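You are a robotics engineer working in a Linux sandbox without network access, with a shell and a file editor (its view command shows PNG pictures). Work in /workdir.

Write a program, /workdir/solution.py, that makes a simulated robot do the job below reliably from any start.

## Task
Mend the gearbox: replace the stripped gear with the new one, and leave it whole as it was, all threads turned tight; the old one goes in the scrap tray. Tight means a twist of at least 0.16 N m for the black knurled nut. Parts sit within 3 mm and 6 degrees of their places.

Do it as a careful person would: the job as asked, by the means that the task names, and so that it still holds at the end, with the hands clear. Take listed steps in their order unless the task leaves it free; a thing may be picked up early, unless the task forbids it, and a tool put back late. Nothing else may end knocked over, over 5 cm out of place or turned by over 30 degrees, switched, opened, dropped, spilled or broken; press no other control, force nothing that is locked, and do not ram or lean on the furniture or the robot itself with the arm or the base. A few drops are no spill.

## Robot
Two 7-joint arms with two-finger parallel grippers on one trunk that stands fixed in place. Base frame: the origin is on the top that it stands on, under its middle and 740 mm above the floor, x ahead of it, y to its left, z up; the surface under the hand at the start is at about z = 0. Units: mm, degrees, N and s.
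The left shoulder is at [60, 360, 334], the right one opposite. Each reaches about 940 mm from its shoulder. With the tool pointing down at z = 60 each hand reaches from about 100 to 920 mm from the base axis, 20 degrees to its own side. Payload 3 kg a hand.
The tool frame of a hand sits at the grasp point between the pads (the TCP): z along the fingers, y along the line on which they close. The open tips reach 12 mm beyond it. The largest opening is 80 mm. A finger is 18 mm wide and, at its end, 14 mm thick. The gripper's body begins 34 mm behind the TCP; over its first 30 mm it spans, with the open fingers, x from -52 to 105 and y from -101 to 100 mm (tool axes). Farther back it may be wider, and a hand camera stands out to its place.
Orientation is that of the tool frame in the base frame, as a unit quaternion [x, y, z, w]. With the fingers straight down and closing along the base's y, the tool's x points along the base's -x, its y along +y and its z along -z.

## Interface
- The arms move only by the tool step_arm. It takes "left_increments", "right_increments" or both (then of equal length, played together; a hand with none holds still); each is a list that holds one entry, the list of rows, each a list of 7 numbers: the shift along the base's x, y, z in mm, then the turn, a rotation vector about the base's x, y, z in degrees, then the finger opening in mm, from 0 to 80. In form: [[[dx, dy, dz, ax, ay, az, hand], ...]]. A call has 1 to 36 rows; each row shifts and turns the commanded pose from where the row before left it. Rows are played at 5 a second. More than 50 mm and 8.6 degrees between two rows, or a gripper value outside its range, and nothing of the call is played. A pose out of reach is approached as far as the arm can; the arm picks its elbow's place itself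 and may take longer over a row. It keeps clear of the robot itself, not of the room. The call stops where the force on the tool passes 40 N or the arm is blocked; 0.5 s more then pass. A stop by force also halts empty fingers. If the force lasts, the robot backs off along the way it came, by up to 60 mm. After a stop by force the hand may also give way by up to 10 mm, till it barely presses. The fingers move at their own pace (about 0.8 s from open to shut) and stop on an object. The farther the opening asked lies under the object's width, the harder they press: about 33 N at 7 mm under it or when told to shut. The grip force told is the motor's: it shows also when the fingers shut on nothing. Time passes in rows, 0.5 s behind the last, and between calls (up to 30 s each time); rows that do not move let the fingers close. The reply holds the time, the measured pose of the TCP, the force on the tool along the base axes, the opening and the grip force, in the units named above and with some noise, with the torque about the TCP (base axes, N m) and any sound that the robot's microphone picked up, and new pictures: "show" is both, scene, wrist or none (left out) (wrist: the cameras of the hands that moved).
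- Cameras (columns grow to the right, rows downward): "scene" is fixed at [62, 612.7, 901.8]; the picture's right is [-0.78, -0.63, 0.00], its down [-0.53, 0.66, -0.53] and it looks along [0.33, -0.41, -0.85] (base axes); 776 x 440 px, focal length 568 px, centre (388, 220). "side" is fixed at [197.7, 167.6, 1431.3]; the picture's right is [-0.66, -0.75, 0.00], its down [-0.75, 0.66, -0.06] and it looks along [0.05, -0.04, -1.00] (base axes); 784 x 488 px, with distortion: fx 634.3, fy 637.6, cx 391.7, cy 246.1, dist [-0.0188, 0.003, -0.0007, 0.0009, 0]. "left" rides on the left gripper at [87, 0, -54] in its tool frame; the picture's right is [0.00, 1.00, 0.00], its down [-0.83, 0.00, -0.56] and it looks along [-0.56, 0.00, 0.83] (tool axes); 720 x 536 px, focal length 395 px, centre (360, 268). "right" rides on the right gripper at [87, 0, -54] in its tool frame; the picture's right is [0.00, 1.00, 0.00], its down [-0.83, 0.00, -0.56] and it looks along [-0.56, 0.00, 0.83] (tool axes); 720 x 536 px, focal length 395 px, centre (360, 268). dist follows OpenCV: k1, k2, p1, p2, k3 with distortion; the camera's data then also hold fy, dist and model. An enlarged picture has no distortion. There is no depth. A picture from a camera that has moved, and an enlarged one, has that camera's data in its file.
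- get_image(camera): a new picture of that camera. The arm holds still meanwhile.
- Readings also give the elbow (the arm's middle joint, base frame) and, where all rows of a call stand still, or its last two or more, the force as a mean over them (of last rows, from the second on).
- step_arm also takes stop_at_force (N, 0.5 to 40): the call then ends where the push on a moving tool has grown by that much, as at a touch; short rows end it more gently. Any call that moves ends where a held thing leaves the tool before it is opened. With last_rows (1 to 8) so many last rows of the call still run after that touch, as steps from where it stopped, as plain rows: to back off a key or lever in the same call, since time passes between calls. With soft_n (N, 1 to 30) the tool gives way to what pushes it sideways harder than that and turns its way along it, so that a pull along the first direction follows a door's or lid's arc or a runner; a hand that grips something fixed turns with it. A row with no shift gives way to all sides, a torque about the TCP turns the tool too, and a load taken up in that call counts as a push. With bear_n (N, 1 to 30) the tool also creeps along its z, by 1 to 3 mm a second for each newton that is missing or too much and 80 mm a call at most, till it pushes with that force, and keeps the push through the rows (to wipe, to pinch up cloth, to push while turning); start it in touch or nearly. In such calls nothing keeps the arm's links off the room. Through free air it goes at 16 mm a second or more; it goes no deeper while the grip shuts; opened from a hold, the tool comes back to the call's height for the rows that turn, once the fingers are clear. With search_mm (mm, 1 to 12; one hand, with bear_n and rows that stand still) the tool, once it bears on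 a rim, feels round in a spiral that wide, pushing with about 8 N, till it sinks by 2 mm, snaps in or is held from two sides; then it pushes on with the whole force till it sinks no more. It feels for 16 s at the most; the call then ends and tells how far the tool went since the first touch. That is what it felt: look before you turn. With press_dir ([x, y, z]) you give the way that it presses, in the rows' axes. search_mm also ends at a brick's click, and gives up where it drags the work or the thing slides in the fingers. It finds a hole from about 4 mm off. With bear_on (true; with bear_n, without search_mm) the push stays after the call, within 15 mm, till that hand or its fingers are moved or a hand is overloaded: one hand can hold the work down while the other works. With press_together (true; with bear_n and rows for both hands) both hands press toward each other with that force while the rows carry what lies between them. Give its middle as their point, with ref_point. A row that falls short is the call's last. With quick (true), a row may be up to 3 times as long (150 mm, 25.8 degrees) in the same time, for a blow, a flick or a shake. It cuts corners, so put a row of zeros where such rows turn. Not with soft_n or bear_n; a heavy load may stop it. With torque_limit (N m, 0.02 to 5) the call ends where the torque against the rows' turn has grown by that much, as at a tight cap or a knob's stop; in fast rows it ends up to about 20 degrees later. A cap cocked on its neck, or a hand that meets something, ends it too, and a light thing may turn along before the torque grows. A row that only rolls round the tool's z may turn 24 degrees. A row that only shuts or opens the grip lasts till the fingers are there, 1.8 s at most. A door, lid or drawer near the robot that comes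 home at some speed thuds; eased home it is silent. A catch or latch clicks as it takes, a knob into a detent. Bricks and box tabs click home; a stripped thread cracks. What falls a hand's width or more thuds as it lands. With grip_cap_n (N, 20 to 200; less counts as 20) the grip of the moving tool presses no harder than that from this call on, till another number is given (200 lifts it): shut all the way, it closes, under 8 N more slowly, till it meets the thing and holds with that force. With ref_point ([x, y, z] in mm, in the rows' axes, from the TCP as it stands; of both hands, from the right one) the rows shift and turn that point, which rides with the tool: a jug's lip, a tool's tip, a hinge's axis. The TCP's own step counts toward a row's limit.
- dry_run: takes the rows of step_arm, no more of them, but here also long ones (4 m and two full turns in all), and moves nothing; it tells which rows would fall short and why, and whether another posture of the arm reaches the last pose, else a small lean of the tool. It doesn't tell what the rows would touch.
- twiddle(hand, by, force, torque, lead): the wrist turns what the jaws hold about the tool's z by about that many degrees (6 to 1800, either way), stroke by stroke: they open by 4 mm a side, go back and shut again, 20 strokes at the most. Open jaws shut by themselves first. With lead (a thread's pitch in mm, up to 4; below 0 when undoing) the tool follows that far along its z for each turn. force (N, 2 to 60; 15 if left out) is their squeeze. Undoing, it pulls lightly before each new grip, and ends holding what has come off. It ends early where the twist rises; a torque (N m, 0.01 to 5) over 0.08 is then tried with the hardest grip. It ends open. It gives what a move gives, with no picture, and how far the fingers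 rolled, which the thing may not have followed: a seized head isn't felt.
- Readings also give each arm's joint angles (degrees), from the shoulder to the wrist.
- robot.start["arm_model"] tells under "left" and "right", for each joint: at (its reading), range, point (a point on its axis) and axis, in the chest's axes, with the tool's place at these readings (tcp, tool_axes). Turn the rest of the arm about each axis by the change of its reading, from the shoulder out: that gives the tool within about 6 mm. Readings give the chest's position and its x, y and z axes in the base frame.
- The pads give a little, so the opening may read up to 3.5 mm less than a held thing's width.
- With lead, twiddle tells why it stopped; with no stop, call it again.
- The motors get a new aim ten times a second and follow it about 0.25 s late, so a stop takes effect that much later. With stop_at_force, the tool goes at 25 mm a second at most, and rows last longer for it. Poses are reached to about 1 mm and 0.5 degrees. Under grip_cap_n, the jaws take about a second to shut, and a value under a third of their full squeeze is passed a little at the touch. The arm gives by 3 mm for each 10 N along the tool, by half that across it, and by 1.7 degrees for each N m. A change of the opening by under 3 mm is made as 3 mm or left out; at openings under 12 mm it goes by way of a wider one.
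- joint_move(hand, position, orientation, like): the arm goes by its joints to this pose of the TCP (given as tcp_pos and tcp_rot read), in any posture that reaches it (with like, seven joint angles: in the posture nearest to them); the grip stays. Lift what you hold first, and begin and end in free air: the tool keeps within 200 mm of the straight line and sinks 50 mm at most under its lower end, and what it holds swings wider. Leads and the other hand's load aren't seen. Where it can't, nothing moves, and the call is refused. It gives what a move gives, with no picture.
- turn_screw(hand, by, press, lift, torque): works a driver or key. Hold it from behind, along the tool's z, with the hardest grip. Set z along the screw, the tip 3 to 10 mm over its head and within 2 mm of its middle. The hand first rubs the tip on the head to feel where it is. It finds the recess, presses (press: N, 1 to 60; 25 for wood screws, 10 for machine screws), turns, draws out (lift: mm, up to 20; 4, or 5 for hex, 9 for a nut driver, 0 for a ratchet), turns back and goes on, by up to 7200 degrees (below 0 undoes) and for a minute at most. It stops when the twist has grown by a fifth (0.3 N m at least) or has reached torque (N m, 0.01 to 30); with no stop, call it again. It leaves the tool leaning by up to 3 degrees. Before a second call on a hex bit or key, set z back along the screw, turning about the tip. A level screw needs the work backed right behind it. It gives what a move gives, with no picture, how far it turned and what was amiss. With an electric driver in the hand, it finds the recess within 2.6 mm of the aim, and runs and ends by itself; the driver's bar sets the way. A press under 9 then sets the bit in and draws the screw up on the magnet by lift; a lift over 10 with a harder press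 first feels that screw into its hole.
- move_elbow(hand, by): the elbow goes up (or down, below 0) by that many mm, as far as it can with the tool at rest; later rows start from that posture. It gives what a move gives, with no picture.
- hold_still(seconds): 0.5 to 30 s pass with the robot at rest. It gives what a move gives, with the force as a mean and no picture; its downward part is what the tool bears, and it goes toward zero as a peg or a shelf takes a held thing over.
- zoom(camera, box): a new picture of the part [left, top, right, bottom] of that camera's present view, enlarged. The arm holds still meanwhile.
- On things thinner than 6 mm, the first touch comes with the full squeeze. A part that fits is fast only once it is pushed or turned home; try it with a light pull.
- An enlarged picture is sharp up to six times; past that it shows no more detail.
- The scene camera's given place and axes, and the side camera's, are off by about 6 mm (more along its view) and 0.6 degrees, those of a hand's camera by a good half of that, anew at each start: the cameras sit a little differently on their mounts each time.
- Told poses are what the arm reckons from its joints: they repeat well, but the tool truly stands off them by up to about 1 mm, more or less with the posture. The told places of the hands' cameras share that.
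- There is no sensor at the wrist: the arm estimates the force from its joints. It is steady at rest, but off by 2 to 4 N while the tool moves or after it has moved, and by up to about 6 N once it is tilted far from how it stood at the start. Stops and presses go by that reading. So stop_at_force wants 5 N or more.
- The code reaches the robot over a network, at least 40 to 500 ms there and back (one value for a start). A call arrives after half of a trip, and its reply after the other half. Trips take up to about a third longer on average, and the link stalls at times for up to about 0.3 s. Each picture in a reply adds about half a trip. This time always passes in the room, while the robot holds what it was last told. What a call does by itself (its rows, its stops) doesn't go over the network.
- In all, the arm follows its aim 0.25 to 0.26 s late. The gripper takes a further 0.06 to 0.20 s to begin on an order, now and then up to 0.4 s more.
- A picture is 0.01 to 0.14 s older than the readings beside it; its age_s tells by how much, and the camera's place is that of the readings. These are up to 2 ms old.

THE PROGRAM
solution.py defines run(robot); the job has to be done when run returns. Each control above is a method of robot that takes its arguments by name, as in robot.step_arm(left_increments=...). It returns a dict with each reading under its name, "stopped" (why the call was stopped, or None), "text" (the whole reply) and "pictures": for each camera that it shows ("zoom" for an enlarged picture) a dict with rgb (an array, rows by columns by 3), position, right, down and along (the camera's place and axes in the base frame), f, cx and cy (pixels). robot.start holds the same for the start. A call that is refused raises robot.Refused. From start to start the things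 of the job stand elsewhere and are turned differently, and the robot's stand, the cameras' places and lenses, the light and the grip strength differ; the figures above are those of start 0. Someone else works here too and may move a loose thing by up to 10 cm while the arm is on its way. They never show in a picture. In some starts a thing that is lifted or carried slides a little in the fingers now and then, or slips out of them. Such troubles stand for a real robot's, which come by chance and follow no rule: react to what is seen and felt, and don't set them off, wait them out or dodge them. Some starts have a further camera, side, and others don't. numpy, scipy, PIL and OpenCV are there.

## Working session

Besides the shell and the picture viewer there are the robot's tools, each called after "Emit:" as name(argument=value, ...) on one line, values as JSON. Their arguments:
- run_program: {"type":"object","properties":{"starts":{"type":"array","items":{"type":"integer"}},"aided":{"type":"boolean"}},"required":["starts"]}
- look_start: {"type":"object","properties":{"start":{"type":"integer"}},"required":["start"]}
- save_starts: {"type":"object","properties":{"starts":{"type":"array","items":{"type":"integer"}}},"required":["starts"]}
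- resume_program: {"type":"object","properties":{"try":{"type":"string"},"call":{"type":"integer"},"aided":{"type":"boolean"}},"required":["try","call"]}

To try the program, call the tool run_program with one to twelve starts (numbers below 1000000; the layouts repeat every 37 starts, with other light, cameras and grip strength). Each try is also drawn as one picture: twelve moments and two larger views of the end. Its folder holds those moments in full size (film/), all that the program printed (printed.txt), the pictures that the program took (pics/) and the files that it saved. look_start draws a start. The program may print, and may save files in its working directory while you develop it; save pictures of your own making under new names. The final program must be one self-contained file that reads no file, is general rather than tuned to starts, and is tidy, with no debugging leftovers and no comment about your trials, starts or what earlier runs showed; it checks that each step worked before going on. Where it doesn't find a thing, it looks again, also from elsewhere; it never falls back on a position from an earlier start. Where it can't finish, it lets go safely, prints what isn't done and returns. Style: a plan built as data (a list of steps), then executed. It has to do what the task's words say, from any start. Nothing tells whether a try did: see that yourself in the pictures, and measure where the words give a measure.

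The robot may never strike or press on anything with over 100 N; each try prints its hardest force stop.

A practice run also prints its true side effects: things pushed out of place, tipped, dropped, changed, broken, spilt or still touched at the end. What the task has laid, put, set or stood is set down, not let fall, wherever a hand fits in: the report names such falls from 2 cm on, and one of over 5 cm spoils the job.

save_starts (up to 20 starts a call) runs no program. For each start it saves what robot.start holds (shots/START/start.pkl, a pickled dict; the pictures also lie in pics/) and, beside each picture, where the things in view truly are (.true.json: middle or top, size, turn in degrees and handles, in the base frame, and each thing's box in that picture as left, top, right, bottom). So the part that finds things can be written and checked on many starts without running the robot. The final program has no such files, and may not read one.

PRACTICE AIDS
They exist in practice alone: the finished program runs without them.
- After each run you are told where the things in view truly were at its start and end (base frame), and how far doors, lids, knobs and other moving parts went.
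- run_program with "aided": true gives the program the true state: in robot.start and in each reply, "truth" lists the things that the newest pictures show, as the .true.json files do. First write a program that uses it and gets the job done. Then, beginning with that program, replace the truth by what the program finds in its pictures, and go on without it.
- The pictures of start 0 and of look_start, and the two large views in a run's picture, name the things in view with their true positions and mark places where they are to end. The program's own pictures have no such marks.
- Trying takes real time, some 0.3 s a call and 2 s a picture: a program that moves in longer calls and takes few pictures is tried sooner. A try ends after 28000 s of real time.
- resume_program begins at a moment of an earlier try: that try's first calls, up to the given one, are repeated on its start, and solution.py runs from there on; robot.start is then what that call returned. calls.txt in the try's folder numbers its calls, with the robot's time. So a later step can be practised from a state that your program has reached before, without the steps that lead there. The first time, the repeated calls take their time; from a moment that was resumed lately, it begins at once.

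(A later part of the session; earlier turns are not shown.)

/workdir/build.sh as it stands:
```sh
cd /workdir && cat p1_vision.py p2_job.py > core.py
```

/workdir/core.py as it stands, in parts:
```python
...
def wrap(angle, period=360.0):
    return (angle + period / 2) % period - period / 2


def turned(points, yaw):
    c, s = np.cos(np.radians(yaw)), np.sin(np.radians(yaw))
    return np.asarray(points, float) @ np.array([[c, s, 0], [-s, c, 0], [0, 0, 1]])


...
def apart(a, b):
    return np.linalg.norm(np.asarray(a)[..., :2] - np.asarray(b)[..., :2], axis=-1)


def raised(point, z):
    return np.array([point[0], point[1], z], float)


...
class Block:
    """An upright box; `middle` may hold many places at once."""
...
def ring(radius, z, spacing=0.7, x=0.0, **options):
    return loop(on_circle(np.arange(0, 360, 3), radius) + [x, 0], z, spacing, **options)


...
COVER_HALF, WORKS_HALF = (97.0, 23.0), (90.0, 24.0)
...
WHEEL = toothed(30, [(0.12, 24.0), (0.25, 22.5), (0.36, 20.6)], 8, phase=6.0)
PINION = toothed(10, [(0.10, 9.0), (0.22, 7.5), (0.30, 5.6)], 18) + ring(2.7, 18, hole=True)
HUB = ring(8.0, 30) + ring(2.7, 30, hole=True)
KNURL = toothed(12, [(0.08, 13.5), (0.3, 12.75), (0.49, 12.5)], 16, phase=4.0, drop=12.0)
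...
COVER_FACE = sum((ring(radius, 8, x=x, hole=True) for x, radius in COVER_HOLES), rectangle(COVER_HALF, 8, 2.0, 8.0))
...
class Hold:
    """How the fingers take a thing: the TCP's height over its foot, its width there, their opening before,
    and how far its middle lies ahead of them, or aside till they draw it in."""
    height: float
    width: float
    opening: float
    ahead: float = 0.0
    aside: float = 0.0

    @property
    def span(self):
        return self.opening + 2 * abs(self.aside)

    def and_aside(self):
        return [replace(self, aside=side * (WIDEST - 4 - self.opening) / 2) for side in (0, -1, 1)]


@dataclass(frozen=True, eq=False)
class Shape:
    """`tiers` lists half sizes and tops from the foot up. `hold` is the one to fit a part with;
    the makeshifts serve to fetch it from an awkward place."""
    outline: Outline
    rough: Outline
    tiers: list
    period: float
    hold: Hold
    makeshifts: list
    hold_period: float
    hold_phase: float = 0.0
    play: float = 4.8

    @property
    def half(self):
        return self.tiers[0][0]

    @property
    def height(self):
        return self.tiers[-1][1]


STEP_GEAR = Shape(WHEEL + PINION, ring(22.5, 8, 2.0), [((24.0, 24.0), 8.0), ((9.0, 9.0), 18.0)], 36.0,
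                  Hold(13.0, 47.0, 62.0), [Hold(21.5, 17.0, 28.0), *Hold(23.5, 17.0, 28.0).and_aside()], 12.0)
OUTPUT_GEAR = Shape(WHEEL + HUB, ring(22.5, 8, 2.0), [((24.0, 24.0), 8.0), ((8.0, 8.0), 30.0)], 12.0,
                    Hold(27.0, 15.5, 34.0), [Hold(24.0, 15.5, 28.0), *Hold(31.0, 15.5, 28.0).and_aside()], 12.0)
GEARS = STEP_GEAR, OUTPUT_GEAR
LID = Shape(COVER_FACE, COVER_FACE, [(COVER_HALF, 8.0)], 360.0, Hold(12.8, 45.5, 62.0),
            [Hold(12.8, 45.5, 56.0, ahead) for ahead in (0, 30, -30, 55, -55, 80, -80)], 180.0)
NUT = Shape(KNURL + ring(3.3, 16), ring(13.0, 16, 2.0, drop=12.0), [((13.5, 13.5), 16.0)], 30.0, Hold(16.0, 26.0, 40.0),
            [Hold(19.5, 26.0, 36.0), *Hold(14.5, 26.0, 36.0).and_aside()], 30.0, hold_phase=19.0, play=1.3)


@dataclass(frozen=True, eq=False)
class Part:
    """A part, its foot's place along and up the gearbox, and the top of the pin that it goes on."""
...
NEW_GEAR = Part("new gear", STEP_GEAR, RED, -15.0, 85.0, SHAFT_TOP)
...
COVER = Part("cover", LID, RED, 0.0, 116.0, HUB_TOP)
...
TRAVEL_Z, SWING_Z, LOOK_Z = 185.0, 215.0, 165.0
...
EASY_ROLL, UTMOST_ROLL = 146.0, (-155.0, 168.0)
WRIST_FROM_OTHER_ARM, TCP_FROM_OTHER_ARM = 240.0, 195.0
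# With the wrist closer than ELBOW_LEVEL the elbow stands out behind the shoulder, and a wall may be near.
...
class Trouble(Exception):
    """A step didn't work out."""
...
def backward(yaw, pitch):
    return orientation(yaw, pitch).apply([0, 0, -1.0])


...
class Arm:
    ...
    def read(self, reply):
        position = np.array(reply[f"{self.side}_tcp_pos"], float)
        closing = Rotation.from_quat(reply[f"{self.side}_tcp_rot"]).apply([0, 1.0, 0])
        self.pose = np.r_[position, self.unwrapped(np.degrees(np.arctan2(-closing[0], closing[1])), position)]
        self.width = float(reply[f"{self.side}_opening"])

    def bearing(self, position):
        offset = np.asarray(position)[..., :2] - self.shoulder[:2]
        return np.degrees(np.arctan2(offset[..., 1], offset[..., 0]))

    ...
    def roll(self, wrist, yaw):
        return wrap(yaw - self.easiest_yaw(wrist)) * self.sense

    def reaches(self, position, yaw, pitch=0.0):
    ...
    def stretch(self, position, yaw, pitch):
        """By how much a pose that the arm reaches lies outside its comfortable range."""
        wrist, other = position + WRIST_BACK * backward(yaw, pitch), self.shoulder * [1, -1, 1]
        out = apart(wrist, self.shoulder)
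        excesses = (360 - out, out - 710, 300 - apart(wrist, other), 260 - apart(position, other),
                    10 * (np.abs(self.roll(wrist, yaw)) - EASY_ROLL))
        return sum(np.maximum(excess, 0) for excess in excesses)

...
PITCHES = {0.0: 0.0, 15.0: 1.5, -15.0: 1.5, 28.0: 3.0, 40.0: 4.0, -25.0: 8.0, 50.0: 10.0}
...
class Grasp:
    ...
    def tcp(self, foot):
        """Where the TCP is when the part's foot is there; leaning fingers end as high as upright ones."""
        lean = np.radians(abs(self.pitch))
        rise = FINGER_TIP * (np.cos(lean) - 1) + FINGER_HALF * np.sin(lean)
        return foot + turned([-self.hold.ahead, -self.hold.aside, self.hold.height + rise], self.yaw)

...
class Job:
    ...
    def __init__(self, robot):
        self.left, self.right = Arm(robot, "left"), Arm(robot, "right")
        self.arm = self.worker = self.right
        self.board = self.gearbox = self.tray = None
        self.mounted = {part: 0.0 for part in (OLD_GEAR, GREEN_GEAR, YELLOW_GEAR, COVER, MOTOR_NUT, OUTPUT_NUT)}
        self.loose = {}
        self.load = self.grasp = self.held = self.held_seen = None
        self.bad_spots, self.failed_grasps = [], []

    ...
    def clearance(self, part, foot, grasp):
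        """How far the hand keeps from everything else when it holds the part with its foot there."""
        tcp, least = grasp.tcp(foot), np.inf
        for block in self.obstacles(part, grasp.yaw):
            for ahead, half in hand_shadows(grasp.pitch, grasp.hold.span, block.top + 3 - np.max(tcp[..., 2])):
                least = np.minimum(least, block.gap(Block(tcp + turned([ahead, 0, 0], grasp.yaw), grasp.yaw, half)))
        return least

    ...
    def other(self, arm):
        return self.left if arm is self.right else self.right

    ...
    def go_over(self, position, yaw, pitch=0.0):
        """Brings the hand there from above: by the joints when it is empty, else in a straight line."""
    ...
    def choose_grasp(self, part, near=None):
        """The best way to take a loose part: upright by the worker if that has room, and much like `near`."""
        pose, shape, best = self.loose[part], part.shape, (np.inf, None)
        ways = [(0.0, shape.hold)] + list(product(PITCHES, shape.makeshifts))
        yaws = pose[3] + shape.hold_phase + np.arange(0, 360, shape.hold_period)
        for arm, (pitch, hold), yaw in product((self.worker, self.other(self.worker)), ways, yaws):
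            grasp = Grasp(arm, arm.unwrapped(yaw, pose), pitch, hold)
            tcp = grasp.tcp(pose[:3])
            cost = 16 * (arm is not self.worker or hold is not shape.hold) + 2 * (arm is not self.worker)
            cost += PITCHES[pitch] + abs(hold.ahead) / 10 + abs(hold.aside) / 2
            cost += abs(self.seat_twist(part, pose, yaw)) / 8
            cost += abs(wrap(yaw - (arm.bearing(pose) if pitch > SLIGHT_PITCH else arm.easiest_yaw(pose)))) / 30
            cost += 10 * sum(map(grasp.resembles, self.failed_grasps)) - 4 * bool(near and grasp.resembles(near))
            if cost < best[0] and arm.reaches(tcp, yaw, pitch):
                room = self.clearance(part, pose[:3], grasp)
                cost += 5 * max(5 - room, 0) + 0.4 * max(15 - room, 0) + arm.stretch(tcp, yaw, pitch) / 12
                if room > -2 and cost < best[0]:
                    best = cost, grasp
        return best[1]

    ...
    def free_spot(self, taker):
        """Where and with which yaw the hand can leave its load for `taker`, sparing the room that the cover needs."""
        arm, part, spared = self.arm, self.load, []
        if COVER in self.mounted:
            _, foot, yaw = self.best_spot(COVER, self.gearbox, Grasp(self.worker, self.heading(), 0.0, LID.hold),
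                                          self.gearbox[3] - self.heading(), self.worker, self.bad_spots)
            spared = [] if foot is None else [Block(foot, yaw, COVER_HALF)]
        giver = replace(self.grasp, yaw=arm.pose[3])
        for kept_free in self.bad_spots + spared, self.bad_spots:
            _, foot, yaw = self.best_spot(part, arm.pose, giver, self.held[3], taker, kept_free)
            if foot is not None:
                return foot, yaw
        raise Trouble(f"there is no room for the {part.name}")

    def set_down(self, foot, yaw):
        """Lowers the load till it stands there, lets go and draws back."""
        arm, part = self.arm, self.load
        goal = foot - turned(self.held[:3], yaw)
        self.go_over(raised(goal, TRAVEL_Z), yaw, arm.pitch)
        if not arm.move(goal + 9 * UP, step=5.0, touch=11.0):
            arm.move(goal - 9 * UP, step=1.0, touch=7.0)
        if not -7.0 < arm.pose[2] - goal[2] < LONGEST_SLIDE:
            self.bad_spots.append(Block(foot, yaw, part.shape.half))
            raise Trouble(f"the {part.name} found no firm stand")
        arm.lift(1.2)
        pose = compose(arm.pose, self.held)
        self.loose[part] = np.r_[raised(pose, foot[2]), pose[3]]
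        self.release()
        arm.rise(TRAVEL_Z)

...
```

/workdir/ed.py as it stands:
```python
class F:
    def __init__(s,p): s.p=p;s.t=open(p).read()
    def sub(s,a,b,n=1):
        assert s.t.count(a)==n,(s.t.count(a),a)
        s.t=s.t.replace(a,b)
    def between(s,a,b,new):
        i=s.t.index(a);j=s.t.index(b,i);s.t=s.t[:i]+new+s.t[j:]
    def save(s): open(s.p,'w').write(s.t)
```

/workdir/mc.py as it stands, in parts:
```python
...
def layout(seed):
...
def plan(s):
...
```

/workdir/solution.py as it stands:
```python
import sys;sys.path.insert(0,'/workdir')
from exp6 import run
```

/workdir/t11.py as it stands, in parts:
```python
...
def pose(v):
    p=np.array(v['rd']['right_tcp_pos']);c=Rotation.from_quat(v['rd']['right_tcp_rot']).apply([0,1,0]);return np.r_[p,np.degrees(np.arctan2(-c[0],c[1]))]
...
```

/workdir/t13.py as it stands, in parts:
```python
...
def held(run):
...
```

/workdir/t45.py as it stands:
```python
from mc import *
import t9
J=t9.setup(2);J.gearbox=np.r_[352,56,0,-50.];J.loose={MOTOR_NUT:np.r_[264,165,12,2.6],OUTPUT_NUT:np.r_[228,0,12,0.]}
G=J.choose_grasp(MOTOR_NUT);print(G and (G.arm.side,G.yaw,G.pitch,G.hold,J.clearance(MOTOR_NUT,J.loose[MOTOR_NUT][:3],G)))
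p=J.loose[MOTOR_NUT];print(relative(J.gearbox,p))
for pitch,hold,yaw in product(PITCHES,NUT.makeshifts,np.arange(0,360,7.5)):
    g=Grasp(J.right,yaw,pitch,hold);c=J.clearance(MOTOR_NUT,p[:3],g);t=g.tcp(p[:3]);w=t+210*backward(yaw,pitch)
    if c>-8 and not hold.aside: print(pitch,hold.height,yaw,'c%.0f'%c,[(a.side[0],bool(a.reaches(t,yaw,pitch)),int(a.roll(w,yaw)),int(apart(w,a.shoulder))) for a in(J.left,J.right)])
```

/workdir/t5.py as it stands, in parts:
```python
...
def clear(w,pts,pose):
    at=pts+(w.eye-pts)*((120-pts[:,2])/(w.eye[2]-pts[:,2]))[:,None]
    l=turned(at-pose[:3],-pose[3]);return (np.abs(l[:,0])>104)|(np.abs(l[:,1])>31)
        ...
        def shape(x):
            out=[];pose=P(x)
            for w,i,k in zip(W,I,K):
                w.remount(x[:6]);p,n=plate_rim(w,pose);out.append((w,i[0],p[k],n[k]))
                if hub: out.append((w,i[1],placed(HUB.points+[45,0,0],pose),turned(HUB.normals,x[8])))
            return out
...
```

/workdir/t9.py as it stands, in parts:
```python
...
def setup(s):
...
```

```bash
cd /workdir && cat > e37.py <<'E'
from ed import F
f=F('p1_vision.py')
f.sub('''    """How the fingers take a thing: the TCP's height over its foot, its width there, their opening before,
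    and how far its middle lies ahead of them, or aside till they draw it in."""
    height: float
    width: float
    opening: float
    ahead''','''    """How the fingers take a thing: the TCP's height over its foot, its width there, their opening before,
    the step between their yaws, and how far its middle lies ahead of them, or aside till they draw it in."""
    height: float
    width: float
    opening: float
    yaw_step: float = 8.0
    ahead''')
f.sub("    hold_period: float\n","")
f.between("STEP_GEAR = Shape(","@dataclass(frozen=True, eq=False)\nclass Part:",'''STEP_GEAR = Shape(WHEEL + PINION, ring(22.5, 8, 2.0), [((24.0, 24.0), 8.0), ((9.0, 9.0), 18.0)], 36.0,
                  Hold(13.0, 47.0, 62.0, 12.0), [Hold(21.5, 17.0, 28.0), *Hold(23.5, 17.0, 28.0).and_aside()])
OUTPUT_GEAR = Shape(WHEEL + HUB, ring(22.5, 8, 2.0), [((24.0, 24.0), 8.0), ((8.0, 8.0), 30.0)], 12.0,
                    Hold(27.0, 15.5, 34.0, 12.0), [Hold(24.0, 15.5, 28.0), *Hold(31.0, 15.5, 28.0).and_aside()])
GEARS = STEP_GEAR, OUTPUT_GEAR
LID = Shape(COVER_FACE, COVER_FACE, [(COVER_HALF, 8.0)], 360.0, Hold(12.8, 45.5, 62.0, 180.0),
            [Hold(12.8, 45.5, 56.0, 180.0, ahead) for ahead in (0, 30, -30, 55, -55, 80, -80)])
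NUT = Shape(KNURL + ring(3.3, 16), ring(13.0, 16, 2.0, drop=12.0), [((13.5, 13.5), 16.0)], 30.0,
            Hold(16.0, 26.0, 40.0, 30.0), [Hold(19.5, 26.0, 36.0), *Hold(14.5, 26.0, 36.0).and_aside()],
            hold_phase=19.0, play=1.3)


''')
f.save()
f=F('p2_job.py')
f.sub('''        ways = [(0.0, shape.hold)] + list(product(PITCHES, shape.makeshifts))
        yaws = pose[3] + shape.hold_phase + np.arange(0, 360, shape.hold_period)
        for arm, (pitch, hold), yaw in product((self.worker, self.other(self.worker)), ways, yaws):
''','''        ways = [(pitch, hold, yaw) for pitch, hold in [(0.0, shape.hold), *product(PITCHES, shape.makeshifts)]
                for yaw in pose[3] + shape.hold_phase + np.arange(0, 360, hold.yaw_step)]
        for arm, (pitch, hold, yaw) in product((self.worker, self.other(self.worker)), ways):
''')
f.save()
E
python3 e37.py && sh build.sh && awk 'length>120{print FILENAME":"FNR": "length}' core.py; time python3 t45.py | head -1; python3 - <<'E'
from mc import *
import cProfile,pstats,t9
J=t9.setup(25)
pr=cProfile.Profile();pr.enable();J.choose_grasp(NEW_GEAR);pr.disable();pstats.Stats(pr).sort_stats('cumtime').print_stats(12)
E
```

```text
None
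         495469 function calls (495461 primitive calls) in 0.643 seconds

   Ordered by: cumulative time
   List reduced from 124 to 12 due to restriction <12>

   ncalls  tottime  percall  cumtime  percall filename:lineno(function)
        1    0.011    0.011    0.644    0.644 /workdir/core.py:820(choose_grasp)
      281    0.034    0.000    0.503    0.002 /workdir/core.py:681(clearance)
    11360    0.111    0.000    0.336    0.000 /workdir/core.py:57(gap)
    51673    0.209    0.000    0.273    0.000 /workdir/core.py:24(turned)
     1102    0.008    0.000    0.060    0.000 /workdir/core.py:508(reaches)
    53337    0.048    0.000    0.048    0.000 {built-in method numpy.array}
    22130    0.027    0.000    0.027    0.000 {method 'reduce' of 'numpy.ufunc' objects}
      281    0.005    0.000    0.026    0.000 /workdir/core.py:667(obstacles)
     1383    0.005    0.000    0.026    0.000 /workdir/core.py:456(backward)
     4149    0.007    0.000    0.026    0.000 /workdir/core.py:41(apart)


real	0m4.328s
user	0m4.461s
sys	0m0.036s
```

```bash
cd /workdir && cat > e38.py <<'E'
from ed import F
f=F('p2_job.py')
f.sub("WRIST_FROM_OTHER_ARM, TCP_FROM_OTHER_ARM = 240.0, 195.0","WRIST_FROM_OTHER_ARM, TCP_FROM_OTHER_ARM = 215.0, 195.0")
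f.sub('''        out = apart(wrist, self.shoulder)
        excesses = (360 - out, out - 710, 300 - apart(wrist, other), 260 - apart(position, other),
''','''        out, off = apart(wrist, self.shoulder), apart(wrist, other)
        excesses = (360 - out, out - 710, 300 - off, 10 * (245 - off), 260 - apart(position, other),
''')
f.sub('''        goal = foot - turned(self.held[:3], yaw)
        self.go_over(raised(goal, TRAVEL_Z), yaw, arm.pitch)
''','''        goal = foot - turned(self.held[:3], yaw)
        self.failed_spots.append(Block(foot, yaw, part.shape.half))
        self.go_over(raised(goal, TRAVEL_Z), yaw, arm.pitch)
''')
f.sub('''            self.bad_spots.append(Block(foot, yaw, part.shape.half))
            raise Trouble(f"the {part.name} found no firm stand")
''','''            raise Trouble(f"the {part.name} found no firm stand")
        self.failed_spots.clear()
''')
f.sub("for kept_free in self.bad_spots + spared, self.bad_spots:","for kept_free in self.bad_spots + spared, self.bad_spots, []:")
f.t=f.t.replace("bad_spots","failed_spots")
f.save()
E
python3 e38.py && sh build.sh && awk 'length>120{print FILENAME":"FNR": "length}' core.py; python3 t45.py | head -1; cat > t46.py <<'E'
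from mc import *
J,g=layout(50)
print(J.worker.side,J.gearbox,J.board)
r=plan(50);print(r[1],r[2]);cv2.imwrite('v/m.png',r[4])
E
python3 t46.py;  timeout 500 python3 mc.py 80 170
```

```text
('right', np.float64(85.59999999999998), 50.0, Hold(height=19.5, width=26.0, opening=36.0, yaw_step=8.0, ahead=0.0, aside=0.0), np.float64(4.545695088686763))
right [316.  22.   0. -93.] [342. 119.   0. -90.]
None ['r', ('nut at the output end', 25, np.float64(12.0)), ("nut at the motor's end", 22, np.float64(12.0)), ('cover', 24, np.float64(12.0)), ('yellow gear', 16, np.float64(12.0)), ('green gear', 14, np.float64(12.0)), ('again', 0, 12)]
Counter({None: 90}) [] 494 s
on table Counter() tight<8 Counter()
cover {'ok': 227, 'lean': 122, 'tight': 3, 'none': 8}
green gear {'ok': 167, 'lean': 188, 'tight': 1}
new gear {'ok': 274, 'lean': 242, 'tight': 1, 'none': 2}
nut at the motor's end {'ok': 255, 'lean': 97, 'none': 4, 'tight': 4}
nut at the output end {'ok': 220, 'lean': 131, 'none': 5, 'tight': 4}
yellow gear {'ok': 273, 'lean': 87}
```

```bash
cd /workdir && cat exp3.py
```

```text
# stress test: each part is first put in a tight place by a random makeshift grasp
import numpy as np,core,dev
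from core import *
def entry(L):
    J=Job(L);g=np.random.default_rng(int(abs(L.start['right_tcp_pos'][0])*10+abs(L.start['left_tcp_pos'][1])*100))
    def stress(part):
        for _ in range(400):
            p=J.loose[part];sh=part.shape;arm=g.choice([J.worker]*3+[J.other(J.worker)]);pitch=float(g.choice([0,-25,-25,-15,15,28,40,50,50]));hold=sh.makeshifts[g.integers(len(sh.makeshifts))]
            yaw=p[3]+sh.hold_phase+sh.hold_period*g.integers(360/sh.hold_period);G=Grasp(arm,arm.unwrapped(yaw,p),pitch,hold)
            if arm.reaches(G.tcp(p[:3]),yaw,pitch) and J.clearance(part,p[:3],G)>4: break
        else: return
        real=J.choose_grasp
        def forced(part,near=None):
            q=J.loose[part]
            if apart(q,p)>15 or len(J.failed_grasps)>1: return real(part,near)
            return replace(G,yaw=G.yaw+wrap(q[3]+sh.hold_phase-G.yaw,sh.hold_period))
        J.choose_grasp=forced
        try: J.take(part)
        finally: del J.choose_grasp
        G=J.grasp;arm=G.arm
        for _ in range(6000):
            f=placed([g.uniform(-200,200),g.uniform(-140,140),12],J.gearbox);y=G.yaw+g.uniform(-70,70);H=replace(G,yaw=y)
            B=Block(f,y if part is COVER else J.gearbox[3],sh.half)
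            gaps=[B.gap(Block(J.gearbox[:3],J.gearbox[3],PLATE_HALF)),B.gap(Block(J.tray[:3],J.tray[3],TRAY_HALF))]+[B.gap(Block(q[:3],q[3],o.shape.half))-8 for o,q in J.loose.items()]
            cs=np.array([f+turned([a*sh.half[0],b*sh.half[1],0],B.yaw) for a in(-1,1) for b in(-1,1)])
            if min(gaps)>3 and gaps[0]<30 and J.board_gap(cs).max()<-3 and arm.reaches(H.tcp(f),y,G.pitch) and -1<J.clearance(part,f,H)<5: break
        else: f,y=J.free_spot(J.worker);gaps=[99];H=replace(G,yaw=y)
        print('%d stress %s %s p%d rel%d h%g/%g gap%d room%.0f'%(L.n,part.name[:5],arm.side[0],G.pitch,wrap(y-arm.bearing(f)),G.hold.height,G.hold.ahead,gaps[0],J.clearance(part,f,H)))
        J.set_down(f,y)
    J.stress=stress
    plan=PLAN[:10]
    for part in NEW_GEAR,GREEN_GEAR,YELLOW_GEAR,COVER,MOTOR_NUT,OUTPUT_NUT: plan+=[('stress',part),('fit',part)]
    for step in plan:
        try:
            if step[0]=='stress':
                try: stress(step[1])
                except Trouble as e: print('stress:',e);J.recover()
            else: J.attempt(*step)
        except Trouble as e: print('STOP',describe(step),e);break
    J.withdraw()
def run(robot): dev.main(robot,entry)
```

```bash
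cd /workdir && python3 - <<'E'
t=open('exp3.py').read()
t=t.replace("        for _ in range(400):\n","        kind=g.choice(['aside','aside','roll','near'])\n        for n in range(4000):\n")
t=t.replace("sh.hold_period*g.integers(360/sh.hold_period)","hold.yaw_step*g.integers(360/hold.yaw_step)").replace("G.yaw,sh.hold_period)","G.yaw,G.hold.yaw_step)")
t=t.replace("            if arm.reaches(G.tcp(p[:3]),yaw,pitch) and J.clearance","""            w=G.tcp(p[:3])+210*backward(yaw,pitch);ro=arm.roll(w,yaw)
            if n<3000 and not {'aside':hold.aside or part is COVER and abs(ro)>146,'roll':abs(ro)>148,'near':apart(w,arm.shoulder)<300 or apart(w,J.other(arm).shoulder)<245}[kind]: continue
            if arm.reaches(G.tcp(p[:3]),yaw,pitch) and J.clearance""")
t=t.replace("        real=J.choose_grasp\n","        real=J.choose_grasp;print('%d %s %s %s p%d roll%d aside%d own%d oth%d'%(L.n,kind,part.name[:5],arm.side[0],pitch,ro,hold.aside,apart(w,arm.shoulder),apart(w,J.other(arm).shoulder)),end=' ')\n")
t=t.replace("print('%d stress %s %s p%d rel%d h%g/%g gap%d room%.0f'%(L.n,part.name[:5],arm.side[0],G.pitch,wrap(y-arm.bearing(f)),G.hold.height,G.hold.ahead,gaps[0],J.clearance(part,f,H)))","print('gap%d'%gaps[0])")
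open('exp7.py','w').write(t)
E
printf "import sys;sys.path.insert(0,'/workdir')\nfrom exp7 import run\n" > solution.py; python3 -c "import exp7"
```

```text
(no output)
```

Emit:
run_program(starts=[124,125,126,127,128,129,130,131], aided=true)

```text
start 124: the program ran to its end; ended at 1245 s after 546 calls; force stops 0; side effects: none; picture: runs/037_start124/film.png
truly, at the start (base frame, mm): gearbox frame middle [315.0, -101.0, 72.0], turned -120.0 degrees; blue gear middle [337.0, -62.0, 85.0], turned -120.0 degrees; new gear middle [276.0, 227.0, 21.0], turned -118.0 degrees; green gear middle [307.0, -114.0, 103.0], turned -120.0 degrees; yellow output gear middle [292.0, -140.0, 119.0], turned -120.0 degrees; clear gear cover middle [315.0, -101.0, 120.0], turned -120.0 degrees; black knurled nut middle [356.0, -29.0, 132.0], turned -120.0 degrees; black knurled nut middle [273.0, -172.0, 132.0], turned -120.0 degrees; stripped gear middle [322.0, -88.0, 94.0], turned -120.0 degrees; scrap top [373.0, -340.0, 16.0], turned -92.0 degrees; gearbox repair leaflet middle [597.0, -36.0, 133.0], turned -92.0 degrees; scrap tray middle [373.0, -340.0, 25.0], turned -92.0 degrees; yellow cloth middle [310.0, -498.0, 20.0], its own corners [[200.0, -460.0, 1.0], [305.0, -512.0, 1.0], [354.0, -579.0, 1.0], [317.0, -435.0, 1.0]], 20% lying open; gearbox repair kit board middle [318.0, -43.0, 6.0], turned -92.0 degrees
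truly, at the end (base frame, mm): gearbox frame middle [314.0, -99.0, 72.0], turned -120.0 degrees; blue gear middle [336.0, -60.0, 85.0], turned -120.0 degrees; new gear middle [321.0, -86.0, 94.0], turned 132.0 degrees; green gear middle [306.0, -112.0, 103.0], turned 168.0 degrees; yellow output gear middle [291.0, -138.0, 119.0], turned -108.0 degrees; clear gear cover middle [314.0, -99.0, 120.0], turned -120.0 degrees; black knurled nut middle [356.0, -28.0, 138.0], turned 92.0 degrees; black knurled nut middle [272.0, -171.0, 138.0], turned -119.0 degrees; stripped gear middle [374.0, -340.0, 25.0], turned -137.0 degrees; scrap top [373.0, -340.0, 16.0], turned -92.0 degrees; teal t-shirt middle [323.0, 477.0, 45.0], its own corners (two of the hem, then the upper outer ends) [[333.0, 471.0, 55.0], [339.0, 562.0, 1.0], [344.0, 493.0, 1.0], [203.0, 515.0, 1.0]], the middle of its top edge [288.0, 493.0, 4.0], 13% lying open
242 near new g r p50 roll64 aside0 own602 oth224 gap8
315 aside green l p15 roll-24 aside-24 own360 oth454 gap5
364 aside yello l p-25 roll128 aside-24 own750 oth355 gap4
400 aside cover l p-15 roll-152 aside0 own355 oth509 gap12
439 aside nut a l p-25 roll-75 aside-20 own324 oth419 gap19
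493 near nut a r p15 roll26 aside0 own586 oth382 gap6
real 1734 s

start 125: the program ran to its end; ended at 1301 s after 632 calls; force stops 0; side effects: none; picture: runs/037_start125/film.png
truly, at the start (base frame, mm): gearbox frame middle [330.0, 25.0, 72.0], turned -109.0 degrees; blue gear middle [345.0, 67.0, 85.0], turned -109.0 degrees; new gear middle [239.0, 353.0, 21.0], turned 61.0 degrees; green gear middle [325.0, 11.0, 103.0], turned -109.0 degrees; yellow output gear middle [315.0, -18.0, 119.0], turned -109.0 degrees; clear gear cover middle [330.0, 25.0, 120.0], turned -109.0 degrees; black knurled nut middle [358.0, 103.0, 132.0], turned -109.0 degrees; black knurled nut middle [303.0, -53.0, 132.0], turned -109.0 degrees; stripped gear middle [335.0, 39.0, 94.0], turned -109.0 degrees; scrap top [393.0, -166.0, 16.0], turned -90.0 degrees; gearbox repair leaflet middle [605.0, 177.0, 133.0], turned -91.0 degrees; scrap tray middle [393.0, -166.0, 25.0], turned -90.0 degrees; yellow cloth middle [310.0, -348.0, 20.0], its own corners [[201.0, -310.0, 1.0], [306.0, -362.0, 1.0], [354.0, -429.0, 1.0], [317.0, -285.0, 1.0]], 20% lying open; gearbox repair kit board middle [328.0, 129.0, 6.0], turned -90.0 degrees
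truly, at the end (base frame, mm): gearbox frame middle [330.0, 26.0, 72.0], turned -109.0 degrees; blue gear middle [344.0, 68.0, 85.0], turned -109.0 degrees; new gear middle [335.0, 40.0, 94.0], turned -109.0 degrees; green gear middle [325.0, 11.0, 103.0], turned -180.0 degrees; yellow output gear middle [316.0, -17.0, 119.0], turned 129.0 degrees; clear gear cover middle [330.0, 25.0, 120.0], turned -109.0 degrees; black knurled nut middle [357.0, 104.0, 138.0], turned 132.0 degrees; black knurled nut middle [303.0, -53.0, 138.0], turned -166.0 degrees; stripped gear middle [394.0, -166.0, 25.0], turned 135.0 degrees; scrap top [393.0, -166.0, 16.0], turned -90.0 degrees; teal t-shirt middle [322.0, 627.0, 45.0], its own corners (two of the hem, then the upper outer ends) [[333.0, 622.0, 55.0], [339.0, 712.0, 1.0], [343.0, 644.0, 1.0], [203.0, 665.0, 1.0]], the middle of its top edge [288.0, 643.0, 4.0], 13% lying open
242 aside new g l p28 roll-29 aside-24 own403 oth894 gap25
288 t585 close_on: the fingers missed the new gear
325 t680 fit: the new gear slid in the fingers
356 aside green l p0 roll-28 aside-24 own310 oth631 gap5
381 t790 set_down: the left arm doesn't reach that far
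424 aside yello l p0 roll-147 aside-24 own565 oth293 gap4
464 aside cover l p50 roll-140 aside0 own286 oth816 gap9
506 aside nut a l p0 roll-61 aside20 own372 oth823 gap15
517 t1058 set_down: stopped in row 16 (left hand): the held thing left the tool; the comma
stress: stopped in row 16 (left hand): the held thing left the tool; the commanded pose is now the measured one
555 t1140 fit: the nut at the motor's end slid in the fingers
572 roll nut a l p15 roll154 aside-20 own465 oth319 gap4
real 2016 s

start 126: the program ran to its end; ended at 1229 s after 554 calls; force stops 0; side effects: none; picture: runs/037_start126/film.png
truly, at the start (base frame, mm): gearbox frame middle [366.0, 34.0, 72.0], turned -98.0 degrees; blue gear middle [372.0, 79.0, 85.0], turned -98.0 degrees; new gear middle [225.0, 226.0, 21.0], turned -35.0 degrees; green gear middle [364.0, 19.0, 103.0], turned -98.0 degrees; yellow output gear middle [360.0, -11.0, 119.0], turned -98.0 degrees; clear gear cover middle [366.0, 34.0, 120.0], turned -98.0 degrees; black knurled nut middle [377.0, 116.0, 132.0], turned -98.0 degrees; black knurled nut middle [355.0, -48.0, 132.0], turned -98.0 degrees; stripped gear middle [368.0, 49.0, 94.0], turned -98.0 degrees; scrap top [409.0, -273.0, 16.0], turned -90.0 degrees; gearbox repair leaflet middle [620.0, 20.0, 133.0], turned -89.0 degrees; teal t-shirt middle [323.0, 527.0, 45.0], its own corners (two of the hem, then the upper outer ends) [[333.0, 521.0, 55.0], [339.0, 612.0, 1.0], [344.0, 543.0, 1.0], [203.0, 565.0, 1.0]], the middle of its top edge [288.0, 543.0, 4.0], 13% lying open; scrap tray middle [409.0, -273.0, 25.0], turned -90.0 degrees; gearbox repair kit board middle [344.0, 22.0, 6.0], turned -90.0 degrees
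truly, at the end (base frame, mm): gearbox frame middle [365.0, 33.0, 72.0], turned -98.0 degrees; blue gear middle [372.0, 78.0, 85.0], turned -98.0 degrees; new gear middle [367.0, 48.0, 94.0], turned -134.0 degrees; green gear middle [363.0, 19.0, 103.0], turned 10.0 degrees; yellow output gear middle [359.0, -11.0, 119.0], turned -61.0 degrees; clear gear cover middle [366.0, 33.0, 120.0], turned -98.0 degrees; black knurled nut middle [377.0, 115.0, 138.0], turned 174.0 degrees; black knurled nut middle [354.0, -49.0, 138.0], turned -156.0 degrees; stripped gear middle [408.0, -273.0, 25.0], turned -134.0 degrees; scrap top [409.0, -273.0, 16.0], turned -90.0 degrees; teal t-shirt middle [323.0, 527.0, 45.0], its own corners (two of the hem, then the upper outer ends) [[333.0, 521.0, 55.0], [339.0, 612.0, 1.0], [344.0, 543.0, 1.0], [203.0, 565.0, 1.0]], the middle of its top edge [288.0, 543.0, 4.0], 13% lying open
262 roll new g r p15 roll-154 aside24 own461 oth366 gap4
313 aside green r p40 roll14 aside24 own495 oth248 gap27
366 aside yello l p28 roll-16 aside24 own637 oth266 gap9
404 near cover l p40 roll54 aside0 own280 oth602 gap12
462 aside nut a r p15 roll119 aside20 own621 oth354 gap19
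509 roll nut a r p15 roll166 aside0 own356 oth635 gap26
real 1766 s

start 127: the program ran to its end; ended at 1266 s after 697 calls; force stops 0; side effects: none; picture: runs/037_start127/film.png
truly, at the start (base frame, mm): gearbox frame middle [308.0, -36.0, 72.0], turned -87.0 degrees; blue gear middle [306.0, 9.0, 85.0], turned -87.0 degrees; new gear middle [236.0, 315.0, 21.0], turned -102.0 degrees; green gear middle [309.0, -51.0, 103.0], turned -87.0 degrees; yellow output gear middle [311.0, -81.0, 119.0], turned -87.0 degrees; clear gear cover middle [308.0, -36.0, 120.0], turned -87.0 degrees; black knurled nut middle [304.0, 47.0, 132.0], turned -87.0 degrees; black knurled nut middle [313.0, -119.0, 132.0], turned -87.0 degrees; stripped gear middle [308.0, -21.0, 94.0], turned -87.0 degrees; scrap top [362.0, -257.0, 16.0], turned -92.0 degrees; gearbox repair leaflet middle [602.0, 72.0, 133.0], turned -88.0 degrees; scrap tray middle [362.0, -257.0, 25.0], turned -92.0 degrees; gearbox repair kit board middle [309.0, 40.0, 6.0], turned -92.0 degrees; yellow cloth middle [310.0, -448.0, 20.0], its own corners [[200.0, -410.0, 1.0], [305.0, -462.0, 1.0], [354.0, -529.0, 1.0], [317.0, -385.0, 1.0]], 20% lying open
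truly, at the end (base frame, mm): gearbox frame middle [309.0, -35.0, 72.0], turned -87.0 degrees; blue gear middle [306.0, 10.0, 85.0], turned -87.0 degrees; new gear middle [308.0, -20.0, 94.0], turned -50.0 degrees; green gear middle [310.0, -50.0, 103.0], turned 21.0 degrees; yellow output gear middle [311.0, -80.0, 119.0], turned -98.0 degrees; clear gear cover middle [380.0, 234.0, 16.0], turned 73.0 degrees; black knurled nut middle [423.0, 106.0, 20.0], turned -137.0 degrees; black knurled nut middle [422.0, 355.0, 20.0], turned -31.0 degrees; stripped gear middle [363.0, -256.0, 25.0], turned -137.0 degrees; scrap top [363.0, -257.0, 16.0], turned -92.0 degrees; teal t-shirt middle [323.0, 527.0, 45.0], its own corners (two of the hem, then the upper outer ends) [[333.0, 521.0, 55.0], [339.0, 612.0, 1.0], [344.0, 543.0, 1.0], [203.0, 565.0, 1.0]], the middle of its top edge [288.0, 543.0, 4.0], 13% lying open
242 near new g r p28 roll33 aside0 own561 oth218 gap22
318 near green l p15 roll-41 aside0 own646 oth227 gap23
355 roll yello l p-15 roll-153 aside0 own491 oth256 gap5
388 aside cover r p-25 roll147 aside0 own662 oth348 gap9
501 t983 fit: the cover doesn't go on
556 t1057 fit: the cover doesn't go on
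611 t1132 fit: the cover doesn't go on
666 t1207 fit: the cover doesn't go on
675 t1226 fit: the cover slid in the fingers
693 t1262 fit: the cover slid in the fingers
STOP fit the cover the cover slid in the fingers
real 1883 s

start 128: the program ran to its end; ended at 1204 s after 588 calls; force stops 0; side effects: none; picture: runs/037_start128/film.png
truly, at the start (base frame, mm): gearbox frame middle [364.0, 119.0, 72.0], turned -81.0 degrees; blue gear middle [357.0, 163.0, 85.0], turned -81.0 degrees; new gear middle [227.0, 226.0, 21.0], turned -50.0 degrees; green gear middle [366.0, 104.0, 103.0], turned -81.0 degrees; yellow output gear middle [371.0, 74.0, 119.0], turned -81.0 degrees; clear gear cover middle [364.0, 119.0, 120.0], turned -81.0 degrees; black knurled nut middle [351.0, 201.0, 132.0], turned -81.0 degrees; black knurled nut middle [376.0, 37.0, 132.0], turned -81.0 degrees; stripped gear middle [361.0, 133.0, 94.0], turned -81.0 degrees; scrap top [362.0, -313.0, 16.0], turned -93.0 degrees; gearbox repair leaflet middle [589.0, -47.0, 133.0], turned -91.0 degrees; teal t-shirt middle [323.0, 477.0, 45.0], its own corners (two of the hem, then the upper outer ends) [[333.0, 471.0, 55.0], [339.0, 562.0, 1.0], [344.0, 493.0, 1.0], [203.0, 515.0, 1.0]], the middle of its top edge [288.0, 493.0, 4.0], 13% lying open; scrap tray middle [362.0, -313.0, 25.0], turned -93.0 degrees; gearbox repair kit board middle [312.0, -15.0, 6.0], turned -93.0 degrees
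truly, at the end (base frame, mm): gearbox frame middle [363.0, 118.0, 72.0], turned -81.0 degrees; blue gear middle [357.0, 162.0, 85.0], turned -81.0 degrees; new gear middle [361.0, 133.0, 94.0], turned -153.0 degrees; green gear middle [366.0, 103.0, 103.0], turned -45.0 degrees; yellow output gear middle [371.0, 74.0, 119.0], turned 27.0 degrees; clear gear cover middle [364.0, 118.0, 120.0], turned -81.0 degrees; black knurled nut middle [351.0, 200.0, 138.0], turned -49.0 degrees; black knurled nut middle [376.0, 36.0, 138.0], turned -110.0 degrees; stripped gear middle [361.0, -313.0, 25.0], turned -139.0 degrees; scrap top [362.0, -313.0, 16.0], turned -93.0 degrees; teal t-shirt middle [323.0, 477.0, 45.0], its own corners (two of the hem, then the upper outer ends) [[333.0, 471.0, 55.0], [339.0, 562.0, 1.0], [344.0, 493.0, 1.0], [203.0, 515.0, 1.0]], the middle of its top edge [288.0, 493.0, 4.0], 13% lying open
179 t379 draw_off: stopped in row 8 (right hand): the held thing left the tool; the comma
252 roll new g r p-25 roll-154 aside24 own494 oth245 gap26
321 aside green l p15 roll83 aside24 own323 oth709 gap27
377 near yello l p40 roll12 aside0 own686 oth241 gap9
430 roll cover l p15 roll149 aside0 own489 oth351 gap11
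478 t980 fit: the cover slid in the fingers
503 near nut a r p0 roll142 aside-20 own724 oth317 gap16
537 aside nut a r p0 roll106 aside-20 own387 oth569 gap27
real 1855 s

start 129: the program ran to its end; ended at 1091 s after 520 calls; force stops 0; side effects: none; picture: runs/037_start129/film.png
truly, at the start (base frame, mm): gearbox frame middle [363.0, 135.0, 72.0], turned -91.0 degrees; blue gear middle [364.0, 180.0, 85.0], turned -91.0 degrees; new gear middle [255.0, 96.0, 21.0], turned -54.0 degrees; green gear middle [362.0, 120.0, 103.0], turned -91.0 degrees; yellow output gear middle [362.0, 90.0, 119.0], turned -91.0 degrees; clear gear cover middle [363.0, 135.0, 120.0], turned -91.0 degrees; black knurled nut middle [364.0, 218.0, 132.0], turned -91.0 degrees; black knurled nut middle [361.0, 52.0, 132.0], turned -91.0 degrees; stripped gear middle [363.0, 150.0, 94.0], turned -91.0 degrees; scrap top [413.0, -326.0, 16.0], turned -87.0 degrees; gearbox repair leaflet middle [609.0, -20.0, 133.0], turned -90.0 degrees; gearbox repair kit board middle [331.0, -36.0, 6.0], turned -87.0 degrees; teal t-shirt middle [323.0, 477.0, 45.0], its own corners (two of the hem, then the upper outer ends) [[333.0, 471.0, 55.0], [339.0, 562.0, 1.0], [344.0, 493.0, 1.0], [203.0, 515.0, 1.0]], the middle of its top edge [288.0, 493.0, 4.0], 13% lying open; scrap tray middle [413.0, -326.0, 25.0], turned -87.0 degrees
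truly, at the end (base frame, mm): gearbox frame middle [363.0, 135.0, 72.0], turned -91.0 degrees; blue gear middle [363.0, 180.0, 85.0], turned -91.0 degrees; new gear middle [363.0, 150.0, 94.0], turned 53.0 degrees; green gear middle [362.0, 120.0, 103.0], turned -127.0 degrees; yellow output gear middle [362.0, 90.0, 119.0], turned -68.0 degrees; clear gear cover middle [363.0, 135.0, 120.0], turned -91.0 degrees; black knurled nut middle [364.0, 218.0, 138.0], turned 31.0 degrees; black knurled nut middle [361.0, 53.0, 138.0], turned -179.0 degrees; stripped gear middle [411.0, -327.0, 25.0], turned -131.0 degrees; scrap top [413.0, -326.0, 16.0], turned -87.0 degrees; teal t-shirt middle [323.0, 477.0, 45.0], its own corners (two of the hem, then the upper outer ends) [[333.0, 471.0, 55.0], [339.0, 562.0, 1.0], [344.0, 493.0, 1.0], [203.0, 515.0, 1.0]], the middle of its top edge [288.0, 493.0, 4.0], 13% lying open
239 roll new g r p-15 roll-148 aside24 own400 oth445 gap9
289 aside green r p-25 roll-6 aside-24 own397 oth586 gap29
328 near yello l p40 roll25 aside0 own679 oth234 gap25
389 near cover l p40 roll-31 aside0 own606 oth240 gap8
432 roll nut a r p0 roll-152 aside0 own512 oth287 gap28
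482 aside nut a r p0 roll68 aside20 own426 oth571 gap21
real 1586 s

start 130: the program ran to its end; ended at 1197 s after 527 calls; force stops 0; side effects: none; picture: runs/037_start130/film.png
truly, at the start (base frame, mm): gearbox frame middle [348.0, -72.0, 72.0], turned -68.0 degrees; blue gear middle [331.0, -30.0, 85.0], turned -68.0 degrees; new gear middle [231.0, 274.0, 21.0], turned -22.0 degrees; green gear middle [353.0, -86.0, 103.0], turned -68.0 degrees; yellow output gear middle [365.0, -114.0, 119.0], turned -68.0 degrees; clear gear cover middle [348.0, -72.0, 120.0], turned -68.0 degrees; black knurled nut middle [317.0, 5.0, 132.0], turned -68.0 degrees; black knurled nut middle [379.0, -149.0, 132.0], turned -68.0 degrees; stripped gear middle [342.0, -58.0, 94.0], turned -68.0 degrees; scrap top [370.0, -275.0, 16.0], turned -94.0 degrees; gearbox repair leaflet middle [607.0, -83.0, 133.0], turned -89.0 degrees; scrap tray middle [370.0, -275.0, 25.0], turned -94.0 degrees; gearbox repair kit board middle [324.0, 23.0, 6.0], turned -94.0 degrees; yellow cloth middle [310.0, -448.0, 20.0], its own corners [[201.0, -410.0, 1.0], [306.0, -462.0, 1.0], [354.0, -529.0, 1.0], [317.0, -385.0, 1.0]], 20% lying open
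truly, at the end (base frame, mm): gearbox frame middle [349.0, -71.0, 72.0], turned -68.0 degrees; blue gear middle [332.0, -29.0, 85.0], turned -68.0 degrees; new gear middle [343.0, -57.0, 94.0], turned -177.0 degrees; green gear middle [354.0, -84.0, 103.0], turned -104.0 degrees; yellow output gear middle [365.0, -112.0, 119.0], turned -21.0 degrees; clear gear cover middle [349.0, -71.0, 120.0], turned -68.0 degrees; black knurled nut middle [318.0, 6.0, 138.0], turned -97.0 degrees; black knurled nut middle [379.0, -148.0, 138.0], turned -127.0 degrees; stripped gear middle [369.0, -274.0, 25.0], turned -139.0 degrees; scrap top [370.0, -275.0, 16.0], turned -94.0 degrees; teal t-shirt middle [322.0, 527.0, 45.0], its own corners (two of the hem, then the upper outer ends) [[333.0, 522.0, 55.0], [339.0, 612.0, 1.0], [343.0, 544.0, 1.0], [203.0, 566.0, 1.0]], the middle of its top edge [288.0, 543.0, 4.0], 13% lying open
24 t50 close_on: the fingers missed the new gear
254 t575 set_down: stopped in row 16 (left hand): the held thing left the tool; the comma
279 aside new g l p-15 roll-52 aside-24 own307 oth688 gap3
326 aside green l p-15 roll-130 aside-24 own337 oth719 gap15
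378 aside yello l p0 roll-33 aside24 own569 oth250 gap10
412 roll cover r p-15 roll-154 aside0 own585 oth347 gap14
457 aside nut a l p0 roll-2 aside-20 own355 oth508 gap17
468 t1078 set_down: stopped in row 9 (left hand): the held thing left the tool; the comman
stress: stopped in row 9 (left hand): the held thing left the tool; the commanded pose is now the measured one
492 near nut a l p15 roll0 aside0 own526 oth244 501 t1141 take: stopped in row 5 (left hand): the held thing left the tool; the comman
stress: stopped in row 5 (left hand): the held thing left the tool; the commanded pose is now the measured one
real 1624 s

start 131: the program ran to its end; ended at 1231 s after 599 calls; force stops 0; side effects: none; picture: runs/037_start131/film.png
truly, at the start (base frame, mm): gearbox frame middle [338.0, 100.0, 72.0], turned -98.0 degrees; blue gear middle [344.0, 144.0, 85.0], turned -98.0 degrees; new gear middle [221.0, 134.0, 21.0], turned -141.0 degrees; green gear middle [336.0, 85.0, 103.0], turned -98.0 degrees; yellow output gear middle [331.0, 55.0, 119.0], turned -98.0 degrees; clear gear cover middle [338.0, 100.0, 120.0], turned -98.0 degrees; black knurled nut middle [350.0, 182.0, 132.0], turned -98.0 degrees; black knurled nut middle [326.0, 18.0, 132.0], turned -98.0 degrees; stripped gear middle [340.0, 115.0, 94.0], turned -98.0 degrees; scrap top [392.0, -141.0, 16.0], turned -89.0 degrees; gearbox repair leaflet middle [597.0, 86.0, 133.0], turned -91.0 degrees; scrap tray middle [392.0, -141.0, 25.0], turned -89.0 degrees; gearbox repair kit board middle [323.0, 153.0, 6.0], turned -89.0 degrees
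truly, at the end (base frame, mm): gearbox frame middle [338.0, 99.0, 72.0], turned -98.0 degrees; blue gear middle [344.0, 144.0, 85.0], turned -98.0 degrees; new gear middle [340.0, 114.0, 94.0], turned 154.0 degrees; green gear middle [336.0, 84.0, 103.0], turned -98.0 degrees; yellow output gear middle [332.0, 55.0, 119.0], turned 129.0 degrees; clear gear cover middle [339.0, 99.0, 120.0], turned -98.0 degrees; black knurled nut middle [350.0, 181.0, 138.0], turned -126.0 degrees; black knurled nut middle [326.0, 17.0, 138.0], turned 144.0 degrees; stripped gear middle [391.0, -143.0, 25.0], turned 166.0 degrees; scrap top [393.0, -143.0, 16.0], turned -89.0 degrees; teal t-shirt middle [323.0, 627.0, 45.0], its own corners (two of the hem, then the upper outer ends) [[333.0, 621.0, 55.0], [339.0, 712.0, 1.0], [344.0, 643.0, 1.0], [203.0, 665.0, 1.0]], the middle of its top edge [288.0, 643.0, 4.0], 13% lying open
165 t346 set_down: stopped in row 4 (right hand): the held thing left the tool; the comma
216 t456 set_down: stopped in row 23 (right hand): the held thing left the tool; the comm
237 aside new g r p0 roll-132 aside-24 own545 oth267 246 t516 close_on: the fingers missed the new gear
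stress: the fingers missed the new gear
292 aside green l p-25 roll93 aside24 own345 oth796 gap20
398 aside yello r p15 roll-65 aside-24 own560 oth542 gap21
435 near cover r p-25 roll144 aside0 own732 oth220 gap4
495 roll nut a l p-25 roll158 aside-20 own484 oth275 gap17
548 aside nut a r p28 roll-117 aside20 own356 oth581 gap26
real 1814 s
```

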